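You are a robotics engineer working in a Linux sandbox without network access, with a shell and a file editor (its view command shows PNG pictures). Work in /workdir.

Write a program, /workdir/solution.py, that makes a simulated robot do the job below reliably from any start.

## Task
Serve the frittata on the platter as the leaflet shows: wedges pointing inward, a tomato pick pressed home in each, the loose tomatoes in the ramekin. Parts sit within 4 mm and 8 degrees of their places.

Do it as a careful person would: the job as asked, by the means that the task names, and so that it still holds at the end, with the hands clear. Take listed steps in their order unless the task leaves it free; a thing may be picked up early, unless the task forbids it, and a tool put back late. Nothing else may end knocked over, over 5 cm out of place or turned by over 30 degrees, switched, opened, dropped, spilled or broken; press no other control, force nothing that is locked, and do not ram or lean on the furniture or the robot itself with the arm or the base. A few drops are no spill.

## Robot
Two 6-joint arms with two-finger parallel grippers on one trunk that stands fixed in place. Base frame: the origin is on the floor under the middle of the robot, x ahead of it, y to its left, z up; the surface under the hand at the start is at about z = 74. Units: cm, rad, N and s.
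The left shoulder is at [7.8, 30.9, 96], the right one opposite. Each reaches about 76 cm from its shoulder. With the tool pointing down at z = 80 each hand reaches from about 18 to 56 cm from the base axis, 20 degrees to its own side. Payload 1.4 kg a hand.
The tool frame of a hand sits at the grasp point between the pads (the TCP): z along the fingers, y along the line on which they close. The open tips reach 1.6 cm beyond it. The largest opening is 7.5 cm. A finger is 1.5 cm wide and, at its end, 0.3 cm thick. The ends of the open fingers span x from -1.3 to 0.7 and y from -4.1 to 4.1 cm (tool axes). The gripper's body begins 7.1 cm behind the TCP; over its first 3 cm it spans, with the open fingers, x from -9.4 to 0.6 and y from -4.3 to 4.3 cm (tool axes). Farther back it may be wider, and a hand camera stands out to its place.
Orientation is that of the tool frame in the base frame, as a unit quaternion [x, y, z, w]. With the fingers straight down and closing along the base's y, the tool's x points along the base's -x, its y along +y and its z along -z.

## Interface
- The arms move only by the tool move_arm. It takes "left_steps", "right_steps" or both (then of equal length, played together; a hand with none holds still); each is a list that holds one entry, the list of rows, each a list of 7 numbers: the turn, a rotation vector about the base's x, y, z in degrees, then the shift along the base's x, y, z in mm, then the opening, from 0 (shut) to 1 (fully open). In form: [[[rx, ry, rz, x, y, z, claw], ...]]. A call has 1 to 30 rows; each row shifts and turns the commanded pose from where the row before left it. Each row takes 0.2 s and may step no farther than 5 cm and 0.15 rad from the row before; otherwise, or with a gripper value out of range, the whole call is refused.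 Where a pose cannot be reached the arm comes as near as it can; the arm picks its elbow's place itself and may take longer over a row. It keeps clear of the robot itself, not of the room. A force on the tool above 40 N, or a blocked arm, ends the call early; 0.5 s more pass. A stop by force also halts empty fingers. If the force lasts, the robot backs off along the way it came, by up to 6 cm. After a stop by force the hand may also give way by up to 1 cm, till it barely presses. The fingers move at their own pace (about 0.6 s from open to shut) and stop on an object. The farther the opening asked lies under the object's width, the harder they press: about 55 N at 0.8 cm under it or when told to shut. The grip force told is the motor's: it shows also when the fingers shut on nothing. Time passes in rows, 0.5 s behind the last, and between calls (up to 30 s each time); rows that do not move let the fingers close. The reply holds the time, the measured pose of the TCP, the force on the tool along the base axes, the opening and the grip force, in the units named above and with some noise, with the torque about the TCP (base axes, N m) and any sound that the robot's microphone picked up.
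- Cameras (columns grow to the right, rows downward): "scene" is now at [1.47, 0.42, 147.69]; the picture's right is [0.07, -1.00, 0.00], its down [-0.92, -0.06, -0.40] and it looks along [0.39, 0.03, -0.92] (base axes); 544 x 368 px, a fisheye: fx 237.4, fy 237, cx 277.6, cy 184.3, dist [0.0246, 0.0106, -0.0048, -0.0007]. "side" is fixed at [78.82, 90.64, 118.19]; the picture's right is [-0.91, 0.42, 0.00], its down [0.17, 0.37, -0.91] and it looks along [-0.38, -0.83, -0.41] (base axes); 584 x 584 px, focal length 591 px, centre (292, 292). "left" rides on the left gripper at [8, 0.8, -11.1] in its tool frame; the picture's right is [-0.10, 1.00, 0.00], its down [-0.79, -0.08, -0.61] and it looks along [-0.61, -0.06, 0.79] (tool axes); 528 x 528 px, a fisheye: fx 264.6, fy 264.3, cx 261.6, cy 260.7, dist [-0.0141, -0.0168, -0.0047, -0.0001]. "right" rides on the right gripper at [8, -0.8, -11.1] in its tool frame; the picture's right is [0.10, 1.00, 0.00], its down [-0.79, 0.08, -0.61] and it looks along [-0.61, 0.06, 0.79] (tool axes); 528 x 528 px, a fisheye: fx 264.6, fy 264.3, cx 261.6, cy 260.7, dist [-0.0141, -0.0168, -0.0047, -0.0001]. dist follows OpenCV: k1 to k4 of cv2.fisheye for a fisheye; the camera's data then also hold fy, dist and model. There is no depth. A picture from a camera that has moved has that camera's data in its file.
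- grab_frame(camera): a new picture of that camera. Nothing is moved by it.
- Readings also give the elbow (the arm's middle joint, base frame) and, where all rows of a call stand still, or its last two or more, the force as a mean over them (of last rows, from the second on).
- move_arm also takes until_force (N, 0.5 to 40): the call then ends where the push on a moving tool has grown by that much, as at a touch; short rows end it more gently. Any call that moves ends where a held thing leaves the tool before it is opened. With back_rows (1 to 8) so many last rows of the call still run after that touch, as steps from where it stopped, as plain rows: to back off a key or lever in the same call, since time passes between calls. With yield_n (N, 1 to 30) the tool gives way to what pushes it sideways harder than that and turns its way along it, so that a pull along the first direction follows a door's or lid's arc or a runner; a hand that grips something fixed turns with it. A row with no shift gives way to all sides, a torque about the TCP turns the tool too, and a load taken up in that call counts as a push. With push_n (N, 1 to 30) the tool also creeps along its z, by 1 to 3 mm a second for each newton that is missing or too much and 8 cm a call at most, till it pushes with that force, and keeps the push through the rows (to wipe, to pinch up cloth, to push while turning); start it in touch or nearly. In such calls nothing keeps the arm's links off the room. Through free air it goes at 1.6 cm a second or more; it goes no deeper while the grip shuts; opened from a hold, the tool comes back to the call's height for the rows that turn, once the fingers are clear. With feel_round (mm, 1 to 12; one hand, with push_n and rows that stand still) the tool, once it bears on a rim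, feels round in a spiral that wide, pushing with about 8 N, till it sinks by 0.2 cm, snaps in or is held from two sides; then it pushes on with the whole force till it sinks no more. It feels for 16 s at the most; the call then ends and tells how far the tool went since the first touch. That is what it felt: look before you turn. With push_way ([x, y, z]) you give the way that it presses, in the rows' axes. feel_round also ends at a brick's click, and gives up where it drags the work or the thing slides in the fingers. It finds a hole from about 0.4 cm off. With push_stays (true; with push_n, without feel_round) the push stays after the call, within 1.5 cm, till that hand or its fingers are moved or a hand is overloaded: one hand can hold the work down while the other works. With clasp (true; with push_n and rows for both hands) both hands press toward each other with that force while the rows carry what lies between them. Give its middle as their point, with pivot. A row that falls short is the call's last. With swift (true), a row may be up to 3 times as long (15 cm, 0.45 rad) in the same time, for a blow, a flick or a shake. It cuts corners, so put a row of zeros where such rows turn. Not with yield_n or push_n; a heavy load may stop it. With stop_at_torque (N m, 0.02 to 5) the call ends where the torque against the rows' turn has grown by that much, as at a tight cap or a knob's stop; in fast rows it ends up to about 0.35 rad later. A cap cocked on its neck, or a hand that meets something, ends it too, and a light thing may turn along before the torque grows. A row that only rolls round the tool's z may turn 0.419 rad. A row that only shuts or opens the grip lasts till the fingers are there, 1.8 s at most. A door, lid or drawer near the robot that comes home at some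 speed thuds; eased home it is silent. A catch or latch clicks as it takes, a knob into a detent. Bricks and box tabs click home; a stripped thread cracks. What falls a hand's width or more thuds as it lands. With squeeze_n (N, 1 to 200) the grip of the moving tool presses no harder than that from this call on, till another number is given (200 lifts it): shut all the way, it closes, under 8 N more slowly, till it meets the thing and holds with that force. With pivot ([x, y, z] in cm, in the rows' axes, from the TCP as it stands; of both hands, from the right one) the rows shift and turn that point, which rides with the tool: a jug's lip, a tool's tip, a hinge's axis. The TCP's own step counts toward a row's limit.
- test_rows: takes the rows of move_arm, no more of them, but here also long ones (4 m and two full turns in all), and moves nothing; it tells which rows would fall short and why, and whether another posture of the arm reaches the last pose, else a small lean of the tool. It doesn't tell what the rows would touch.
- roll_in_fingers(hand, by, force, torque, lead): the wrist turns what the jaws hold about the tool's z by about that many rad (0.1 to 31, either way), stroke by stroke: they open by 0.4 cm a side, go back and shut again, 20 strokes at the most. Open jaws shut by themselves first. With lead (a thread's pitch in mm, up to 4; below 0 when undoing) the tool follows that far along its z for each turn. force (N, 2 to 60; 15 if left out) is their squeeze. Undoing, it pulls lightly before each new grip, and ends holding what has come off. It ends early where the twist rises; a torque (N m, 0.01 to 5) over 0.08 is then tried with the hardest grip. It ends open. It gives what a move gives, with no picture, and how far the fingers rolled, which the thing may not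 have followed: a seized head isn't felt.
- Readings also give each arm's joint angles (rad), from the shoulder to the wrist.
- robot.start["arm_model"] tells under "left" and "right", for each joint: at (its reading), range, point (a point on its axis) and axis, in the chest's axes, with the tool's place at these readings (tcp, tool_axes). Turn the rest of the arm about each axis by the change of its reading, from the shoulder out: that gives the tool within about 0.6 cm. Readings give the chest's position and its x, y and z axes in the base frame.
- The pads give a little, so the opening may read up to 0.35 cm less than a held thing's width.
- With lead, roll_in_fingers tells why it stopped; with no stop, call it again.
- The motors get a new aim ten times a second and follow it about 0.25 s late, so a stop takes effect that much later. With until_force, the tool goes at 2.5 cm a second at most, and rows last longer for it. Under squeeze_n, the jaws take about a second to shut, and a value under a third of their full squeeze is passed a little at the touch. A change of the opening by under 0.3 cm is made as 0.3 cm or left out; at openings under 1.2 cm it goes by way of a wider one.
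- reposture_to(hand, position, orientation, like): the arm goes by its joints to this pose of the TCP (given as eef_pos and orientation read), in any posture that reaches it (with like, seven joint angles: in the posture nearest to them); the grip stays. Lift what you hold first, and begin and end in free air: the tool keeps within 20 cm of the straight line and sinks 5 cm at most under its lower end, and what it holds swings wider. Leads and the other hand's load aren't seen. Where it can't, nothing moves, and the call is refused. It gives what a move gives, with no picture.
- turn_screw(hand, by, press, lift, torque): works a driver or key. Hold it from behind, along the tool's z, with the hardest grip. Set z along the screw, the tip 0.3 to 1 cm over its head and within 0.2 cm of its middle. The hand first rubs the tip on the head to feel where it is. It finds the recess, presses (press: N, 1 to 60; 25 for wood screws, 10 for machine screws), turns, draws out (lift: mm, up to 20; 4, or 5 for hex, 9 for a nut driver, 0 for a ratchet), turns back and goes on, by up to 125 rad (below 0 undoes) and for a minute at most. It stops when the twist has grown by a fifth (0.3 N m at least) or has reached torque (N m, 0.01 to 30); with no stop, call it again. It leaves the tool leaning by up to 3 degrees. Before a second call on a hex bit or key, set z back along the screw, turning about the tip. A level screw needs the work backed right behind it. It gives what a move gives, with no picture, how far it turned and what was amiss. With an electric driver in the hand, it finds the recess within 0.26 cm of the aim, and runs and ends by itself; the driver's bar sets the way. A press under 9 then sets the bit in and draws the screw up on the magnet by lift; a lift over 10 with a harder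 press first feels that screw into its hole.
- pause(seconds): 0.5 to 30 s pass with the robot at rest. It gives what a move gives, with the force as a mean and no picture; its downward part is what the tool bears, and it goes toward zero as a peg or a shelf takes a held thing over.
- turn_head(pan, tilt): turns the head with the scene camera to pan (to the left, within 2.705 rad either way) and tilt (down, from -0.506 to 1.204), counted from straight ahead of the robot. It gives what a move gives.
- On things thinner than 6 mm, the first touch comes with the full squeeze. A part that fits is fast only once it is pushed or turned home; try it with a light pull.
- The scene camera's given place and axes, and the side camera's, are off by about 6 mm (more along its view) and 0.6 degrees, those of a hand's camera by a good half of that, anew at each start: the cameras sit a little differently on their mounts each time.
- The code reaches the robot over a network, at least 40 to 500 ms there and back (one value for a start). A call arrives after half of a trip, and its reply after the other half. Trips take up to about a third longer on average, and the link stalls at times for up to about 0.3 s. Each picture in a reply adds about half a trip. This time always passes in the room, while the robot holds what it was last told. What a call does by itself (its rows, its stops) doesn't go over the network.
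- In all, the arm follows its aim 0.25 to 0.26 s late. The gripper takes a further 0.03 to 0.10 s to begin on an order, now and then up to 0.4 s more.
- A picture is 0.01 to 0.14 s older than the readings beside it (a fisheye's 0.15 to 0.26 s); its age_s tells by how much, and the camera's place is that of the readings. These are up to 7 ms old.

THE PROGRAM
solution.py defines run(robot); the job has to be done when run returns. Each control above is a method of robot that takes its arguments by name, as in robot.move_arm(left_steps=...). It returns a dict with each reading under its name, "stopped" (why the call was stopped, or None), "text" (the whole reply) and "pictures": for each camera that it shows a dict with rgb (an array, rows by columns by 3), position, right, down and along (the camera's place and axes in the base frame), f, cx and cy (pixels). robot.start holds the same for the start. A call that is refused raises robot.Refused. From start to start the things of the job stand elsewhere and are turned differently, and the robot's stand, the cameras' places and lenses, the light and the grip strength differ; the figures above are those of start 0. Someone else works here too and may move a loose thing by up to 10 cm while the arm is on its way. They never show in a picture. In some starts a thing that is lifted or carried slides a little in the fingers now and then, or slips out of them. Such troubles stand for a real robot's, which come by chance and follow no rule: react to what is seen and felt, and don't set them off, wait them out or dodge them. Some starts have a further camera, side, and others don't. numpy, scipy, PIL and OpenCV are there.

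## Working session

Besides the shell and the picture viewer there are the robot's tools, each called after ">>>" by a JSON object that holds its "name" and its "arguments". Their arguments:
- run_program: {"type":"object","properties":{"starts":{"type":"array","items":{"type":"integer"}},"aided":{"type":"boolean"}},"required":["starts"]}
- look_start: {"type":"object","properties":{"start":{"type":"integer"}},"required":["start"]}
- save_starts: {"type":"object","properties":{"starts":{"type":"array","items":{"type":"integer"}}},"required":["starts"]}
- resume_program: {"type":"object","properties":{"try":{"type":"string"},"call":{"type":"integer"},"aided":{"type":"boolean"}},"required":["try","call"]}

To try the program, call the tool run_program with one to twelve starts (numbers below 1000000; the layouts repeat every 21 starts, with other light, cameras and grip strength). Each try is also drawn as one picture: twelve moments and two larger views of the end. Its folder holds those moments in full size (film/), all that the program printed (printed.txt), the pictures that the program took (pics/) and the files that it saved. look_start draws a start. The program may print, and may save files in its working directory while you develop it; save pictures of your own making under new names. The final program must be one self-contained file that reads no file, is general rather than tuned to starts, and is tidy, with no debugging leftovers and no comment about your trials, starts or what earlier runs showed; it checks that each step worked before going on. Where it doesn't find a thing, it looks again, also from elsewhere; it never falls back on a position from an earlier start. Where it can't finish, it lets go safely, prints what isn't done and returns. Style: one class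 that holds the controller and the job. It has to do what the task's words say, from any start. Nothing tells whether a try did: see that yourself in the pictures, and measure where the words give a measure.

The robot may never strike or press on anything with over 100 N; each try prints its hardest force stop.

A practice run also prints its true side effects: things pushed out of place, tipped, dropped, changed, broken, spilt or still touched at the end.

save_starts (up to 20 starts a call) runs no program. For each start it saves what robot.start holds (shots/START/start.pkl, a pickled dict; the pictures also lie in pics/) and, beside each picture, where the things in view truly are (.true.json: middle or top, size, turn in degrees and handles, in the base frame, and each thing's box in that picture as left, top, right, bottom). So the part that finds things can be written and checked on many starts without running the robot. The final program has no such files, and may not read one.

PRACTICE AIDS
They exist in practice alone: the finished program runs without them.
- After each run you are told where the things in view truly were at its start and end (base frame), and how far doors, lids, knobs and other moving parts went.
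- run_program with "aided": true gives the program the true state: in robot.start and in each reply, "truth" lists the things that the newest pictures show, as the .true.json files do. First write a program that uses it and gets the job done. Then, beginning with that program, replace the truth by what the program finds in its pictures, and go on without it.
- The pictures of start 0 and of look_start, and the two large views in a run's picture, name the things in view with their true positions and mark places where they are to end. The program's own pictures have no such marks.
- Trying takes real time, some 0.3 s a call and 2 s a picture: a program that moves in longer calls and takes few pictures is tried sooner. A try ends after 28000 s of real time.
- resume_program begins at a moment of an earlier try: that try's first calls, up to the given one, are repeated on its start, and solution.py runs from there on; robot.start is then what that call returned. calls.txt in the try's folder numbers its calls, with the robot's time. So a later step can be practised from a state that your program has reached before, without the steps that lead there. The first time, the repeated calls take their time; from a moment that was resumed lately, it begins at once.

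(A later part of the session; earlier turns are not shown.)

```bash
cd /workdir && ls && wc -l src/*.py && cat mk.sh rs.sh lg.sh && cat src/a_geometry.py src/b_views.py
```

```text
dev
lg.sh
mk.sh
ov.py
pics
rs.sh
runs
sh.py
shots
solution.py
src
src_bak1
src_bak2
src_bak3
src_bak4
start0
sub.py
tl.py
v
   417 src/a_geometry.py
   253 src/b_views.py
   251 src/b_wfind.py
    91 src/c_room.py
   350 src/d_plan.py
   199 src/e_motion.py
   145 src/f_look.py
   186 src/g_handle.py
   166 src/h_job.py
  2058 total
#!/bin/bash
# mk.sh [wrapper]: builds lib.py (no run) and solution.py
cd /workdir; cat src/[a-y]_*.py > dev/lib.py
if [ -n "$1" ]; then cat dev/lib.py dev/wrap_$1.py > solution.py; else cat dev/lib.py src/z_run.py > solution.py; fi
python -c "import ast;ast.parse(open('solution.py').read())"; wc -l solution.py
#!/bin/bash
# rs.sh RUN CALL [steps] [fails] [script]
cd /workdir; f=$(ls -d runs/$1*/ck/$(printf %04d $2).pkl); echo "{\"resume\":\"/workdir/$f\",\"steps\":${3:-200},\"fails\":${4:-2},\"script\":\"$5\"}" > dev/cfg.json; cat dev/cfg.json; ./mk.sh dev
#!/bin/bash
# lg.sh RUN [from call] [to call] [width]
f=$(ls -d /workdir/runs/$1*/dbg.txt | tail -1)
sed 's/slack \[[^]]*\]//; s/  */ /g; s/\[ /[/g; s/ \]/]/g' $f | awk -v a=${2:-0} -v b=${3:-99999} '{ if (match($0,/^\[[0-9]+/)) n=substr($0,2,RLENGTH-1)+0; if (n>=a && n<=b) print }' | cut -c1-${4:-330}
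"""Serves the frittata as the leaflet shows it.

The hands' cameras survey the table, and the same pictures calibrate the arms. The far side of the
platter is out of reach, so a hand draws it nearer first. The ramekin, the tomatoes, the wedges and
the picks then go onto it in the leaflet's order.
Lengths are in cm, angles in rad, forces in N; a pose is a 4 x 4 matrix in the base frame.
"""
import itertools
import re
from collections import Counter
from types import SimpleNamespace as Record

import cv2
import numpy as np
from scipy import ndimage
from scipy.spatial import ConvexHull
from scipy.spatial.transform import Rotation

HANDS = ("left", "right")
TABLE = 74.0
UP = np.array([0.0, 0.0, 1.0])
DOWNWARD = np.diag([-1.0, 1.0, -1.0])
SECTOR = np.pi / 3
deg = np.radians


# ---------------------------------------------------------------- geometry

def norm(v):
    return np.linalg.norm(v, axis=-1)


def unit(v):
    return np.asarray(v, float) / (norm(v)[..., None] + 1e-12)


def wrap(angle, period=2 * np.pi):
    return (angle + period / 2) % period - period / 2


def heading(v):
    return np.arctan2(v[..., 1], v[..., 0])


def polar(angle):
    return np.stack([np.cos(angle), np.sin(angle), np.zeros_like(angle)], -1)


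def about(axis, angle):
    """Rotation matrices about one of the coordinate axes."""
    out = np.zeros(np.shape(angle) + (3, 3))
    i, j = (axis + 1) % 3, (axis + 2) % 3
    out[..., axis, axis] = 1
    out[..., i, i] = out[..., j, j] = np.cos(angle)
    out[..., j, i] = np.sin(angle)
    out[..., i, j] = -np.sin(angle)
    return out


def turn(vector):
    return Rotation.from_rotvec(vector).as_matrix()


def turn_between(a, b):
    """The least rotation that takes direction a to direction b."""
    return turn(unit(np.cross(a, b)) * np.arccos(np.clip(unit(a) @ unit(b), -1, 1)))


def pose(rotation, position):
    out = np.zeros(np.broadcast_shapes(np.shape(rotation)[:-2], np.shape(position)[:-1]) + (4, 4))
    out[..., :3, :3], out[..., :3, 3], out[..., 3, 3] = rotation, position, 1
    return out


def rot(frame):
    return frame[..., :3, :3]


def pos(frame):
    return frame[..., :3, 3]


def inverse(frame):
    back = np.swapaxes(rot(frame), -1, -2)
    return pose(back, -(back @ frame[..., :3, 3:])[..., 0])


def apply(frame, points):
    """Points of a frame, given in its parent; many frames take a list of points each."""
    offset = pos(frame) if np.ndim(points) == 1 or frame.ndim == 2 else pos(frame)[..., None, :]
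    return np.asarray(points, float) @ np.swapaxes(rot(frame), -1, -2) + offset


def shifted(frame, by):
    return pose(rot(frame), pos(frame) + by)


def nudged(frame, twist):
    """The frame turned about its origin by twist[:3] and shifted by twist[3:]."""
    return pose(turn(twist[:3]) @ rot(frame), pos(frame) + twist[3:])


def twist_to(a, b):
    return np.r_[Rotation.from_matrix(rot(b) @ rot(a).T).as_rotvec(), pos(b) - pos(a)]


def placed(rotation, local, point):
    """Poses with these rotations that bring their own point `local` to `point`."""
    return pose(rotation, point - (rotation @ np.asarray(local, float)[..., None])[..., 0])


def grid(*axes):
    return [a.ravel() for a in np.meshgrid(*axes, indexing="ij")]


def tool_rotation(yaw, bank, tilt):
    """Fingers down; tilt leans them away from the camera, bank lifts one finger over the other."""
    return about(2, yaw) @ about(0, bank) @ about(1, -np.asarray(tilt)) @ DOWNWARD


def backed(tool, height):
    """The tool drawn back between its fingers' faces, as steeply as can be."""
    closing = tool[..., :3, 1]
    return shifted(tool, height * unit(UP - closing * closing[..., 2:]))


def eased(count):
    t = np.arange(1, count + 1) / count
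    return 1 - (1 - t) ** 2 * (1 + 2 * t)


def steady(count):
    steps = np.minimum(np.arange(1, count + 1), np.arange(count, 0, -1)).clip(0, 8)
    return np.cumsum(steps) / steps.sum()


# ---------------------------------------------------------------- arms

STIFFNESS = np.array([80.0, 80.0, 80.0, 10.0, 10.0, 10.0])
FULL_GAP = 7.5
# How an arm departs from its readings: joint offsets, sag per N m, play, the camera's seat, the base's place.
FLAW_MEAN = np.r_[0, -5, -3, -10, 0, 0, 0, 0.85, -0.15, 6, 0, 7, -2, [0] * 14] / 1e3
FLAW_SPREAD = np.r_[8, 8, 8, 35, 30, 30, 0.1, 0.5, 0.6, 3, 8, 5, 1, [0.4] * 5, [5] * 3, [300] * 3, [3000] * 3] / 1e3
# How far a joint trails its command, in mrad: constant, friction, load, friction under load.
LAG_MEAN = np.array([[0, 8, 0, 0], [-2, 10.5, -0.4, 2.4], [-3, 11, 0, 1.5], [0, 19, 0, 3], [0, 19, 0, 0], [0, 16, 0, 0]])
LAG_SPREAD = np.array([2, 3, 0.3, 0.4] * 6)
# At rest only the turntable keeps some of its drive, which holds it to one side of its play.
REST_DRIVE = np.array([0.35, 0, 0, 0, 0, 0])
# How well the commanded pose is known after the robot has set it to the measured one, in (mm, mrad) squared.
OFFSET_DOUBT = np.diag([2.0, 2, 2, 6, 6, 6]) ** 2
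# By how much a joint misses a small step, as it sticks and slips.
JITTER = np.array([1.2, 4, 5, 4, 3, 3]) / 1e3


def read_arm(start, hand):
    """The arm's dimensions and limits: a turntable, three parallel joints, a side joint and a roll."""
    model, used = start["arm_model"][hand], [0, 1, 3, 4, 5, 6]
    chest = np.round(start["chest position"], 1)
    point, axis, at = (np.array(model[key], float)[used] for key in ("point", "axis", "at"))
    point += chest
    tool, outward = np.array(model["tool_axes"]).T, np.cross(axis[1], UP)
    sign = np.sign([axis[0, 2], 1, 1, 1, axis[4] @ outward, -axis[5] @ tool[:, 2]])
    forearm = point[3] - point[2]
    bend = at[1] + at[2] - np.arctan2(forearm @ outward, forearm[2])
    zero = np.array([0, 0, bend, -bend, np.pi / 2, 0])
    reach = np.linalg.lstsq(np.c_[axis[4], -axis[5]], point[5] - point[4], rcond=None)[0][0]
    wrist = point[4] + reach * axis[4]
    limits = (np.array(model["range"])[used] - zero[:, None]) * sign[:, None]
    arm = Record(name=hand, base=np.r_[point[0, :2], point[1, 2]], flaws=FLAW_MEAN, slack=np.zeros(6),
                 low=limits.min(1), high=limits.max(1),
                 links=[(point[1] - point[0]) @ outward, norm(point[2] - point[1]), norm(forearm), norm(wrist - point[3])],
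                 tcp=(np.array(model["tcp"]) + chest - wrist) @ tool)
    # Whatever the flaws are, together they leave the fingertips within millimetres of their reading at the start.
    q = (at - zero) * sign
    lever = 100 * jacobian(arm, q)[:3]
    drift = np.hstack([lever, lever * joint_loads(arm, q), np.zeros((3, 12)), np.eye(3)])
    arm.flaws = arm.flaw_mean = np.r_[FLAW_MEAN[:24], -drift @ FLAW_MEAN]
    arm.flaw_hold = np.diag(FLAW_SPREAD ** -2) + drift.T @ drift / 0.3 ** 2
    return arm


def skeleton(arm, q):
    """Shoulder, elbow, end of the forearm, wrist and the tool's pose."""
    outward, pitch = polar(q[..., 0]), np.cumsum(q[..., 1:4], -1)
    joints = [arm.base + arm.flaws[24:] + arm.links[0] * outward]
    for i in range(3):
        along = np.sin(pitch[..., i, None]) * outward + np.cos(pitch[..., i, None]) * UP
        joints.append(joints[-1] + arm.links[i + 1] * along)
    rotation = (about(2, q[..., 0]) @ about(1, pitch[..., 2] - np.pi) @ about(0, q[..., 4])
                @ about(2, q[..., 5]) @ DOWNWARD)
    return (*joints, pose(rotation, joints[-1] + rotation @ arm.tcp))


def tool_pose(arm, q):
    return skeleton(arm, q)[-1]


def joint_angles(arm, tool):
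    wrist = pos(tool) - rot(tool) @ arm.tcp - arm.base - arm.flaws[24:]
    yaw = heading(wrist)
    m = about(2, -yaw) @ rot(tool) @ DOWNWARD
    pitch = np.arctan2(m[..., 0, 2], m[..., 2, 2]) + np.pi
    offset, upper, fore, link = arm.links
    x = norm(wrist[..., :2]) - offset - link * np.sin(pitch)
    z = wrist[..., 2] - link * np.cos(pitch)
    elbow = np.arccos(np.clip((x * x + z * z - upper ** 2 - fore ** 2) / (2 * upper * fore), -1, 1))
    shoulder = np.arctan2(x, z) - np.arctan2(fore * np.sin(elbow), upper + fore * np.cos(elbow))
    return np.stack([yaw, shoulder, elbow, pitch - shoulder - elbow, -np.arcsin(np.clip(m[..., 1, 2], -1, 1)),
                     np.arctan2(m[..., 1, 0], m[..., 1, 1])], -1)


def read_angles(arm, tool):
    """The joint angles that belong to a pose as the robot reports it."""
    return joint_angles(arm, shifted(tool, arm.flaws[24:]))


def joint_room(arm, q):
    """How far the joints are from their stops and the elbow from being stretched; below 0 is too near."""
    return np.minimum(np.minimum(q - arm.low, arm.high - q).min(-1) - 0.09, q[..., 2] - 0.28)


def joint_loads(arm, q):
    """The torque of gravity on each joint, in N m."""
    shoulder, elbow, end, wrist, tool = skeleton(arm, q)
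    centres = np.array([(shoulder + elbow) / 2, (elbow + end) / 2, (end + wrist) / 2, wrist + rot(tool) @ [0.3, 0, 5.5]])
    weights = np.outer([1.3, 1.0, 0.45, 0.9], -0.0981 * UP)
    across = polar(q[0] + np.pi / 2)
    side = about(2, q[0]) @ about(1, q[1:4].sum() - np.pi)[:, 0]
    hinges = [(shoulder, across, 0), (elbow, across, 1), (end, across, 2), (wrist, side, 3), (wrist, -tool[:3, 2], 3)]
    return np.array([0] + [np.cross(centres[i:] - at, weights[i:]).sum(0) @ axis for at, axis, i in hinges])


def joint_flaws(flaws, loads, way):
    """True joint angles less their readings."""
    return flaws[:6] + flaws[6:12] * loads + flaws[12:18] * way


def jacobian(arm, q, point=(0, 0, 0)):
    """Per joint: the shift of a point of the tool in m, then the tool's turn in its own axes."""
    here, there = tool_pose(arm, q), tool_pose(arm, q + 1e-4 * np.eye(6))
    shift = (apply(there, point) - apply(here, point)) / 100
    return np.hstack([shift, Rotation.from_matrix(rot(here).T @ rot(there)).as_rotvec()]).T * 1e4


def trim(arm, q, goal, point):
    """A small step toward a pose, judged at a point of the tool, by only those joints that are worth their jitter."""
    tool, weights = tool_pose(arm, q), np.array([1, 1, 0.5, 3, 3, 3])
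    lack = weights * np.r_[apply(goal, point) - apply(tool, point), twist_to(tool, goal)[:3] @ rot(tool)]
    levers = (weights * [100, 100, 100, 1, 1, 1])[:, None] * jacobian(arm, q, point)
    choices = np.array(list(itertools.product((0, 1), repeat=6)))
    steps = np.linalg.pinv(levers * choices[:, None]) @ lack
    return steps[np.argmin(norm(lack - steps @ levers.T) ** 2 + choices @ (norm(levers.T) * JITTER) ** 2 + norm(steps) ** 2)]


def lag_terms(arm, q, way):
    """What the trailing of the joints is linear in: their friction, and an offset of the commanded pose."""
    loads, terms = joint_loads(arm, q), np.zeros((6, 30))
    for j in range(6):
        terms[j, 4 * j:4 * j + 4] = 1, way[j], loads[j], way[j] * abs(loads[j])
    jac = jacobian(arm, q)
    terms[:, 24:] = np.linalg.solve(jac.T @ jac + 1e-4 * np.eye(6), jac.T)
    return terms


def command_for(arm, reading, drive):
    """The command under which the joints stand at a reading, driven by these shares of their friction."""
    return reading + lag_terms(arm, reading, drive) @ arm.lag / 1e3


# ---------------------------------------------------------------- shapes

def ring(radius, z, count=32):
    return radius * polar(np.arange(count) * 2 * np.pi / count) + z * UP


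def convex(points, tint=None, radius=None, hollow=False):
    """A convex part; one with a tint is looked for in pictures, one with a radius is a ball."""
    points = np.asarray(points, float)
    middle = points.mean(0)
    return Record(points=points, tint=tint, radius=radius, hollow=hollow, middle=middle, size=norm(points - middle).max(),
                  planes=np.unique(ConvexHull(points).equations.round(4), axis=0))


def ball(radius, tint=None, at=0.0):
    rings = [ring(radius * np.cos(a), radius * np.sin(a), 10) for a in deg([-75, -45, -15, 15, 45, 75])]
    return convex(at + np.vstack(rings), tint, radius)


def prism(corners, bottom, top, tint=None):
    return convex([[x, y, z] for z in (bottom, top) for x, y in corners], tint)


def dish(low_radius, bottom, high_radius, top, tint, count):
    return convex(np.vstack([ring(low_radius, bottom, count), ring(high_radius, top, count)]), tint, hollow=True)


def slab(length, width, height, corner, tint):
    arcs = [(np.sign(np.cos(a)) * (length / 2 - corner) + corner * np.cos(a), np.sign(np.sin(a)) * (width / 2 - corner) + corner * np.sin(a))
            for a in deg(np.add.outer([0, 90, 180, 270], [1, 30, 60, 89]).ravel())]
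    return prism(arcs, 0, height, tint)


def pick_parts(at):
    """A tomato, the green slice under it, the stick and its knob."""
    return [ball(1.17, "red", at), convex(at + np.vstack([ring(1.33, -1.82), ring(1.33, -1.28)]), "green"),
            convex(at + np.vstack([ring(0.14, 3.3, 6), ring(0.14, -2.9, 6), PICK_TIP])), ball(0.35, None, at + 3.37 * UP)]


RIM = 14.71
FLOOR = 0.8
WEDGE_PLACE = 9.08
# Half of a wedge's outline, at mid height and at its faces; the edges between are rounded off.
WEDGE_OUTLINE = np.array([[(-4.32, 0.05), (-4.18, 0.235), (3.85, 2.485), (4.02, 2.39), (4.27, 1.2), (4.36, 0)],
                          [(-4.23, 0.01), (-4.13, 0.15), (3.8, 2.4), (3.94, 2.34), (4.18, 1.2), (4.27, 0)]])
HOLE = np.array([1.35, 0.0, 1.3])
PICK_TIP = np.array([0.0, 0.0, -3.85])
PICK_SEAT = HOLE + 1.85 * UP
SHAPES = {
    "platter": [dish(13.85, 0.2, RIM, 1.63, "white", 120), dish(3.72, FLOOR, 3.72, 1.3, None, 32)],
    "board": [slab(23.6, 22.6, 1.2, 2.0, "brown")],
    "holder": [slab(8.8, 15.0, 2.5, 0.6, "brown")],
    "tray": [slab(4.8, 21.8, 0.6, 1.6, "white")],
    "ramekin": [dish(3.5, 0.07, 4.3, 3.34, "blue", 48)],
    "tomato": [ball(1.17, "red")],
    "wedge": [convex([(x, side * y, z) for i, z in ((1, -1.24), (0, -1.15), (0, 1.18), (1, 1.27))
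                      for x, y in WEDGE_OUTLINE[i] for side in (1, -1)], "egg")],
    "pick": pick_parts(0.0),
< truncated lines 370-440 >
...- np.outer(np.clip(offset @ span / (span @ span), 0, 1), span)) - thick)
        if thing.kind == "platter":
            aside = flat[:, 0] * np.sin(wrap(heading(local), SECTOR))
            out.append(norm(np.c_[aside, flat[:, 0] - np.clip(flat[:, 0], 4, 14), np.maximum(flat[:, 1] - 0.95, 0)]) - 0.25)
        return np.min(out, 0)
    return np.min([norm(local - part.middle) - part.radius if part.radius
                   else (local @ part.planes[:, :3].T + part.planes[:, 3]).max(1) for part in thing.parts], 0)


def parts_of(things):
    return [(part, thing.pose) for thing in things for part in thing.parts]


def corners(thing):
    return np.vstack([part.points for part in thing.parts])


def pierced(thing):
    return len(thing.parts) == len(PIERCED_WEDGE)



# ---------------------------------------------------------------- pictures

# A pixel is described by how yellow, how red and how bright it is; a tint is a direction in that space.
TINTS = {"red": (0, 1, 0), "egg": (1, -1.5, 0), "green": (0.4, -1, 0), "blue": (-1, 0, -0.2), "white": (-1, 0, 0),
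         "brown": (0, 4, -0.1)}
# By how much a tint must exceed the table's to count at all, and to count in full.
RAMPS = {"red": (0.3, 0.6), "egg": (0.08, 0.25), "green": (0.04, 0.14), "blue": (0.5, 0.65), "white": (0.06, 0.18),
         "brown": (0.05, 0.3)}
LENS_CIRCLE = 272
JOINT_SLACK = 0.0025


def camera_pose(picture):
    axes = np.array([picture[key] for key in ("right", "down", "along")]).T
    return pose(Rotation.from_matrix(axes).as_matrix(), picture["position"])


def make_view(picture, arm, other):
    """A picture of a hand's camera, with its colours, its place and how far the robot lets it see."""
    red, green, blue = cv2.split(np.log(cv2.GaussianBlur(picture["rgb"].astype(np.float32), (0, 0), 0.7) + 4))
    view = Record(arm=arm, rgb=picture["rgb"], colour=cv2.merge([(red + green) / 2 - blue, red - green, (red + green + blue) / 3]),
                  focal=np.array([picture["f"], picture["fy"]]), centre=np.array([picture["cx"], picture["cy"]]),
                  dist=picture["dist"], reading=read_angles(arm, camera_pose(picture) @ inverse(arm.seat)),
                  way=arm.way, slack=np.zeros(6))
    view.loads = joint_loads(arm, view.reading)
    view.tool, view.eye = mounted(view, arm.flaws)
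    height, width = view.rgb.shape[:2]
    pixels = np.stack(np.meshgrid(np.arange(1, width, 2.0), np.arange(1, height, 2.0)), -1)
    rays = rays_of(view, pixels.reshape(-1, 2))
    depth = np.where(norm(pixels - view.centre).ravel() < LENS_CIRCLE, np.inf, 0)
    for part, frame in hand_parts(view.tool, arm.gap) + hand_parts(true_pose(other), other.gap):
        depth = np.minimum(depth, entry(part, frame, pos(view.eye), rays, 0.2))
    mount = apply(true_pose(other), [[2, 0, -12], [8, 0, -12]]), (3, 3)
    for spheres in (link_spheres(arm, view.reading), link_spheres(other, true_angles(other)), mount):
        for centre, radius in zip(*spheres):
            depth = np.minimum(depth, ball_entry(centre - pos(view.eye), radius + 0.5, rays))
    view.depth = np.pad(depth.reshape(pixels.shape[:2])[2:-2, 2:-2], 2).astype(np.float32)
    return view


def mounted(view, flaws):
    """The poses of the tool and of the camera, had the arm these flaws."""
    tool = tool_pose(view.arm, view.reading + joint_flaws(flaws, view.loads, view.way) + view.slack)
    tool = shifted(tool, flaws[24:] - view.arm.flaws[24:])
    return tool, tool @ view.arm.seat @ pose(turn(flaws[18:21]), flaws[21:24])


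def lens(view, angle):
    return 1 + np.polyval([*view.dist[::-1], 0], angle ** 2)


def project(view, points):
    local = (points - pos(view.eye)) @ rot(view.eye)
    aside = norm(local[..., :2]) + 1e-9
    angle = np.arctan2(aside, local[..., 2])
    return local[..., :2] * (angle * lens(view, np.minimum(angle, 1.2)) / aside)[..., None] * view.focal + view.centre


def rays_of(view, pixels):
    flat = (pixels - view.centre) / view.focal
    angle = bent = norm(flat)
    for _ in range(4):
        angle = bent / lens(view, np.minimum(angle, 1.2))
    return np.c_[unit(flat) * np.sin(angle)[:, None], np.cos(angle)] @ rot(view.eye).T


def sample(image, pixels, mode=cv2.INTER_LINEAR):
    """The image's values at any array of pixels."""
    count = pixels.size // 2
    rows = np.resize((pixels - 0.5).astype(np.float32), (count // 512 + 1, 512, 2))
    values = cv2.remap(image, rows, None, mode, borderMode=cv2.BORDER_REPLICATE)
    return values.reshape(-1, *image.shape[2:])[:count].reshape(pixels.shape[:-1] + image.shape[2:]).astype(np.float32)


def ball_entry(centre, radius, rays):
    along = rays @ centre
    inside = radius ** 2 - centre @ centre + along ** 2
    return np.where((inside > 0) & (along > 0), along - np.sqrt(np.abs(inside)), np.inf)


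def entry(part, frame, eye, rays, pad=0.0):
    """How far rays from the eye go until they enter the part."""
    eye, rays = apply(inverse(frame), eye), rays @ rot(frame)
    if part.radius:
        return ball_entry(part.middle - eye, part.radius + pad, rays)
    out = np.full(len(rays), np.inf)
    aside = part.middle - eye
    near = norm(np.cross(rays, aside)) < part.size + pad + 0.5
    slope = rays[near] @ part.planes[:, :3].T + 1e-9
    cut = -(part.planes[:, :3] @ eye + part.planes[:, 3] - pad) / slope
    first, last = np.where(slope < 0, cut, 0).max(1, initial=0), np.where(slope > 0, cut, np.inf).min(1, initial=np.inf)
    through_opening = part.hollow & (np.abs(eye[2] + first * rays[near, 2] - part.points[:, 2].max() - pad) < 0.01)
    out[near] = np.where(first < last, np.where(through_opening, last, first), np.inf)
    return out


def in_sight(view, points, blockers=(), pad=0.03):
    """The pixels of points, and which of the points neither the robot nor a blocking part hides."""
    pixels, away = project(view, points), points - pos(view.eye)
    seen = sample(view.depth, pixels / 2, cv2.INTER_NEAREST) > norm(away)
    for part, frame in blockers:
        if seen.any():
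            seen[seen] = entry(part, frame, pos(view.eye), unit(away[seen]), pad) > norm(away[seen])
    return pixels, seen


def outline(part, eye):
    """Points on the part's silhouette as seen from the eye, with their tangents."""
    count = int(np.clip(14 * part.size + 20, 36, 130))
    ahead = unit(part.middle - eye)
    right = unit(np.cross(ahead, [0.3, 0.5, 0.8]))
    down = np.cross(ahead, right)
    if part.radius:
        sine, circle = min(part.radius / norm(part.middle - eye), 1), ring(1, 0, count)[:, :2]
        return (part.middle + part.radius * (np.sqrt(1 - sine ** 2) * circle @ [right, down] - sine * ahead),
                circle @ [down, -right])
    away = part.points - eye
    flat = away @ np.c_[right, down] / np.maximum(away @ ahead, 0.01)[:, None]
    hull = part.points[cv2.convexHull(flat.astype(np.float32), returnPoints=False)[:, 0]]
    sides = np.roll(hull, -1, 0) - hull
    ends = np.r_[0, np.cumsum(norm(unit(hull + sides - eye) - unit(hull - eye)))]
    spots = (np.arange(count) + 0.5) / count * ends[-1]
    k = np.searchsorted(ends, spots) - 1
    return hull[k] + sides[k] * ((spots - ends[k]) / np.diff(ends)[k])[:, None], unit(sides[k])


def peaks(responses, steps):
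    """Where each row has its maximum, between samples, and how high that is."""
    i, rows = np.clip(responses.argmax(1), 1, len(steps) - 2), np.arange(len(responses))
    before, top, after = responses[rows, i - 1], responses[rows, i], responses[rows, i + 1]
    return steps[i] + np.clip((before - after) / np.minimum(2 * (before - 2 * top + after), -1e-9), -1, 1) * (steps[1] - steps[0]), top


def shade(view, tint, pixels):
    """How strongly pixels show a tint, with no heed to shades that lie far beyond its range."""
    low, high = RAMPS[tint]
    return np.clip((sample(view.colour, pixels) - view.arm.table) @ TINTS[tint], 2 * low - high, 2 * high - low)


def find_edges(view, tint, pixels, normals, width):
    """Along each normal: the offset at which the tint ends, and how sharply it does."""
    steps = np.arange(-2.5 * width - 2, 2.5 * width + 2.01, 0.5)
    lines = pixels[:, None] + steps[:, None] * normals[:, None]
    lines = lines + np.array([-1, 0, 1])[:, None, None, None] * (normals[:, None, ::-1] * [1, -1])
    shades, rgb = shade(view, tint, lines).mean(0), sample(view.rgb, lines).mean(0)
    drop = np.pad(shades[:, :-6] - shades[:, 6:], ((0, 0), (3, 3)))
    rough, strength = peaks(drop * np.exp(-0.5 * (steps / (1.5 * width)) ** 2), steps)
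    change = np.pad(norm(rgb[:, :-4] - rgb[:, 4:]), ((0, 0), (2, 2)))
    return peaks(change * np.exp(-0.5 * ((steps - rough[:, None]) / 1.5) ** 2), steps)[0], strength


def best_shift(view, pieces, reach):
    """The shift in the picture, within reach, that lays the pieces of an outline best on the edges of their tints."""
    shifts = np.stack(grid(*[np.arange(-reach, reach + 1, 2.0)] * 2), -1)
    drop = np.hstack([shade(view, tint, pixels + shifts[:, None] - 3 * normals) - shade(view, tint, pixels + shifts[:, None] + 3 * normals)
                      for _, pixels, normals, tint in pieces])
    return shifts[np.argmax(np.clip(drop, -0.3, 0.3).mean(1) - 0.03 * (norm(shifts) / reach) ** 2)]


def trace(view, thing, width, others=(), reach=0):
    """The visible outline of a thing: its own points, where the picture shows them, the normals, the contrast."""
    eye, own = apply(inverse(thing.pose), pos(view.eye)), [part for part in thing.parts if part.tint]
    pieces = []
    for part in own:
        points, tangents = outline(part, eye)
        spot = unit(apply(thing.pose, part.middle) - pos(view.eye))
        blockers = [(other, thing.pose) for other in own if other is not part]
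        for other, frame in others:
            away = apply(frame, other.middle) - pos(view.eye)
            if norm(np.cross(away, spot)) < other.size + part.size * norm(away) / norm(part.middle - eye) + 0.5:
                blockers.append((other, frame))
        pixels, seen = in_sight(view, apply(thing.pose, points), blockers, 0.025 * width)
        normals = unit(project(view, apply(thing.pose, points + 0.02 * tangents)) - pixels)[:, ::-1] * [1, -1]
        normals *= np.sign((normals * (pixels - project(view, apply(thing.pose, part.middle)))).sum(1))[:, None]
        if seen.any():
            pieces.append((points[seen], pixels[seen], normals[seen], part.tint))
    if sum(len(piece[0]) for piece in pieces) < 10:
        return None
    points, pixels, normals = (np.concatenate([piece[i] for piece in pieces]) for i in range(3))
    shift = best_shift(view, pieces, reach) if reach else 0
    offsets, strength = np.hstack([find_edges(view, tint, at + shift, out, width) for _, at, out, tint in pieces])
    return Record(view=view, thing=thing, points=points, pixels=pixels + shift + offsets[:, None] * normals,
                  normals=normals, strength=strength)


def misses(sighting):
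    """By how many pixels the outline misses the edges, and how that changes as its points move."""
    points = apply(sighting.thing.pose, sighting.points)
    errors = ((project(sighting.view, points + np.vstack([[0, 0, 0], 1e-3 * np.eye(3)])[:, None]) - sighting.pixels) * sighting.normals).sum(-1)
    return errors[0], points, (errors[1:] - errors[0]).T * 1e3


def on_edge(sighting):
    errors, _, slopes = misses(sighting)
    return (np.abs(errors) < 0.9 + 0.04 * norm(slopes)) & (sighting.strength > 0.08)


def adjust(views, things, widths, others=(), reach=0, arms=()):
    """Fits the poses of things to their outlines in the views; given arms, it fits their flaws as well.

    Each thing is held to thing.anchor with thing.hold, a weight matrix on its twist. It gets thing.due,
    the number of its outline's points in sight, thing.shown, those that lie on an edge, their share, thing.match,
    and thing.sides, the number of views that bear it out.
    """
    spans = [slice(6 * i, 6 * i + 6) for i in range(len(things))]
    first = 6 * len(things)
    flaw_spans = {arm.name: np.arange(27) + first + 27 * i for i, arm in enumerate(arms)}
    slack_spans = [np.arange(6) + first + 27 * len(arms) + 6 * i for i in range(len(views) if arms else 0)]
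    size = first + 27 * len(arms) + 6 * len(slack_spans)
    for width in widths:
        sightings = [(i, j, trace(view, thing, width, parts_of([t for t in [*things, *others] if t is not thing]), reach))
                     for i, view in enumerate(views) for j, thing in enumerate(things)]
        sightings = [entry for entry in sightings if entry[2]]
        for loose in (8, 3, 1.5, 1, 1) if reach else (2, 1, 1):
            normal, pull = 1e-6 * np.eye(size), np.zeros(size)
            for thing, span in zip(things, spans):
                normal[span, span] += thing.hold
                pull[span] -= thing.hold @ twist_to(thing.anchor, thing.pose)
            for arm in arms:
                span = flaw_spans[arm.name]
                normal[np.ix_(span, span)] += arm.flaw_hold
                pull[span] -= arm.flaw_hold @ (arm.flaws - arm.flaw_mean)
            levers = []
            for view, span in zip(views, slack_spans):
                normal[span, span] += JOINT_SLACK ** -2
                pull[span] -= view.slack / JOINT_SLACK ** 2
                lever = np.array([twist_to(view.eye, mounted(view, view.arm.flaws + step)[1]) for step in 1e-5 * np.eye(27)]).T * 1e5
                levers.append(np.hstack([lever, lever[:, :6]]))
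            for i, j, sighting in sightings:
                errors, points, slopes = misses(sighting)
                terms, index = np.hstack([np.cross(points - pos(things[j].pose), slopes), slopes]), np.r_[spans[j]]
                if arms:
                    terms = np.hstack([terms, -np.hstack([np.cross(points - pos(views[i].eye), slopes), slopes]) @ levers[i]])
                    index = np.r_[index, flaw_spans[views[i].arm.name], slack_spans[i]]
                weights = np.clip(sighting.strength / 0.15, 0, 1) / (1 + (errors / (0.6 * width * loose)) ** 2) / width ** 2
                normal[np.ix_(index, index)] += terms.T @ (terms * weights[:, None])
                pull[index] -= terms.T @ (weights * errors)
            step = np.linalg.solve(normal, pull)
            for thing, span in zip(things, spans):
                thing.pose = nudged(thing.pose, step[span])
            for arm in arms:
                arm.flaws = arm.flaws + step[flaw_spans[arm.name]]
            for view, span in zip(views, slack_spans):
                view.slack = view.slack + step[span]
                view.tool, view.eye = mounted(view, view.arm.flaws)
        reach = 0
    for thing in things:
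        hits = [on_edge(sighting) for _, _, sighting in sightings if sighting.thing is thing]
        thing.shown, thing.due = sum(hit.sum() for hit in hits), sum(len(hit) for hit in hits)
        thing.match, thing.sides = thing.shown / max(thing.due, 1), sum(hit.sum() > 9 and hit.mean() > 0.5 for hit in hits)
    return sightings
```

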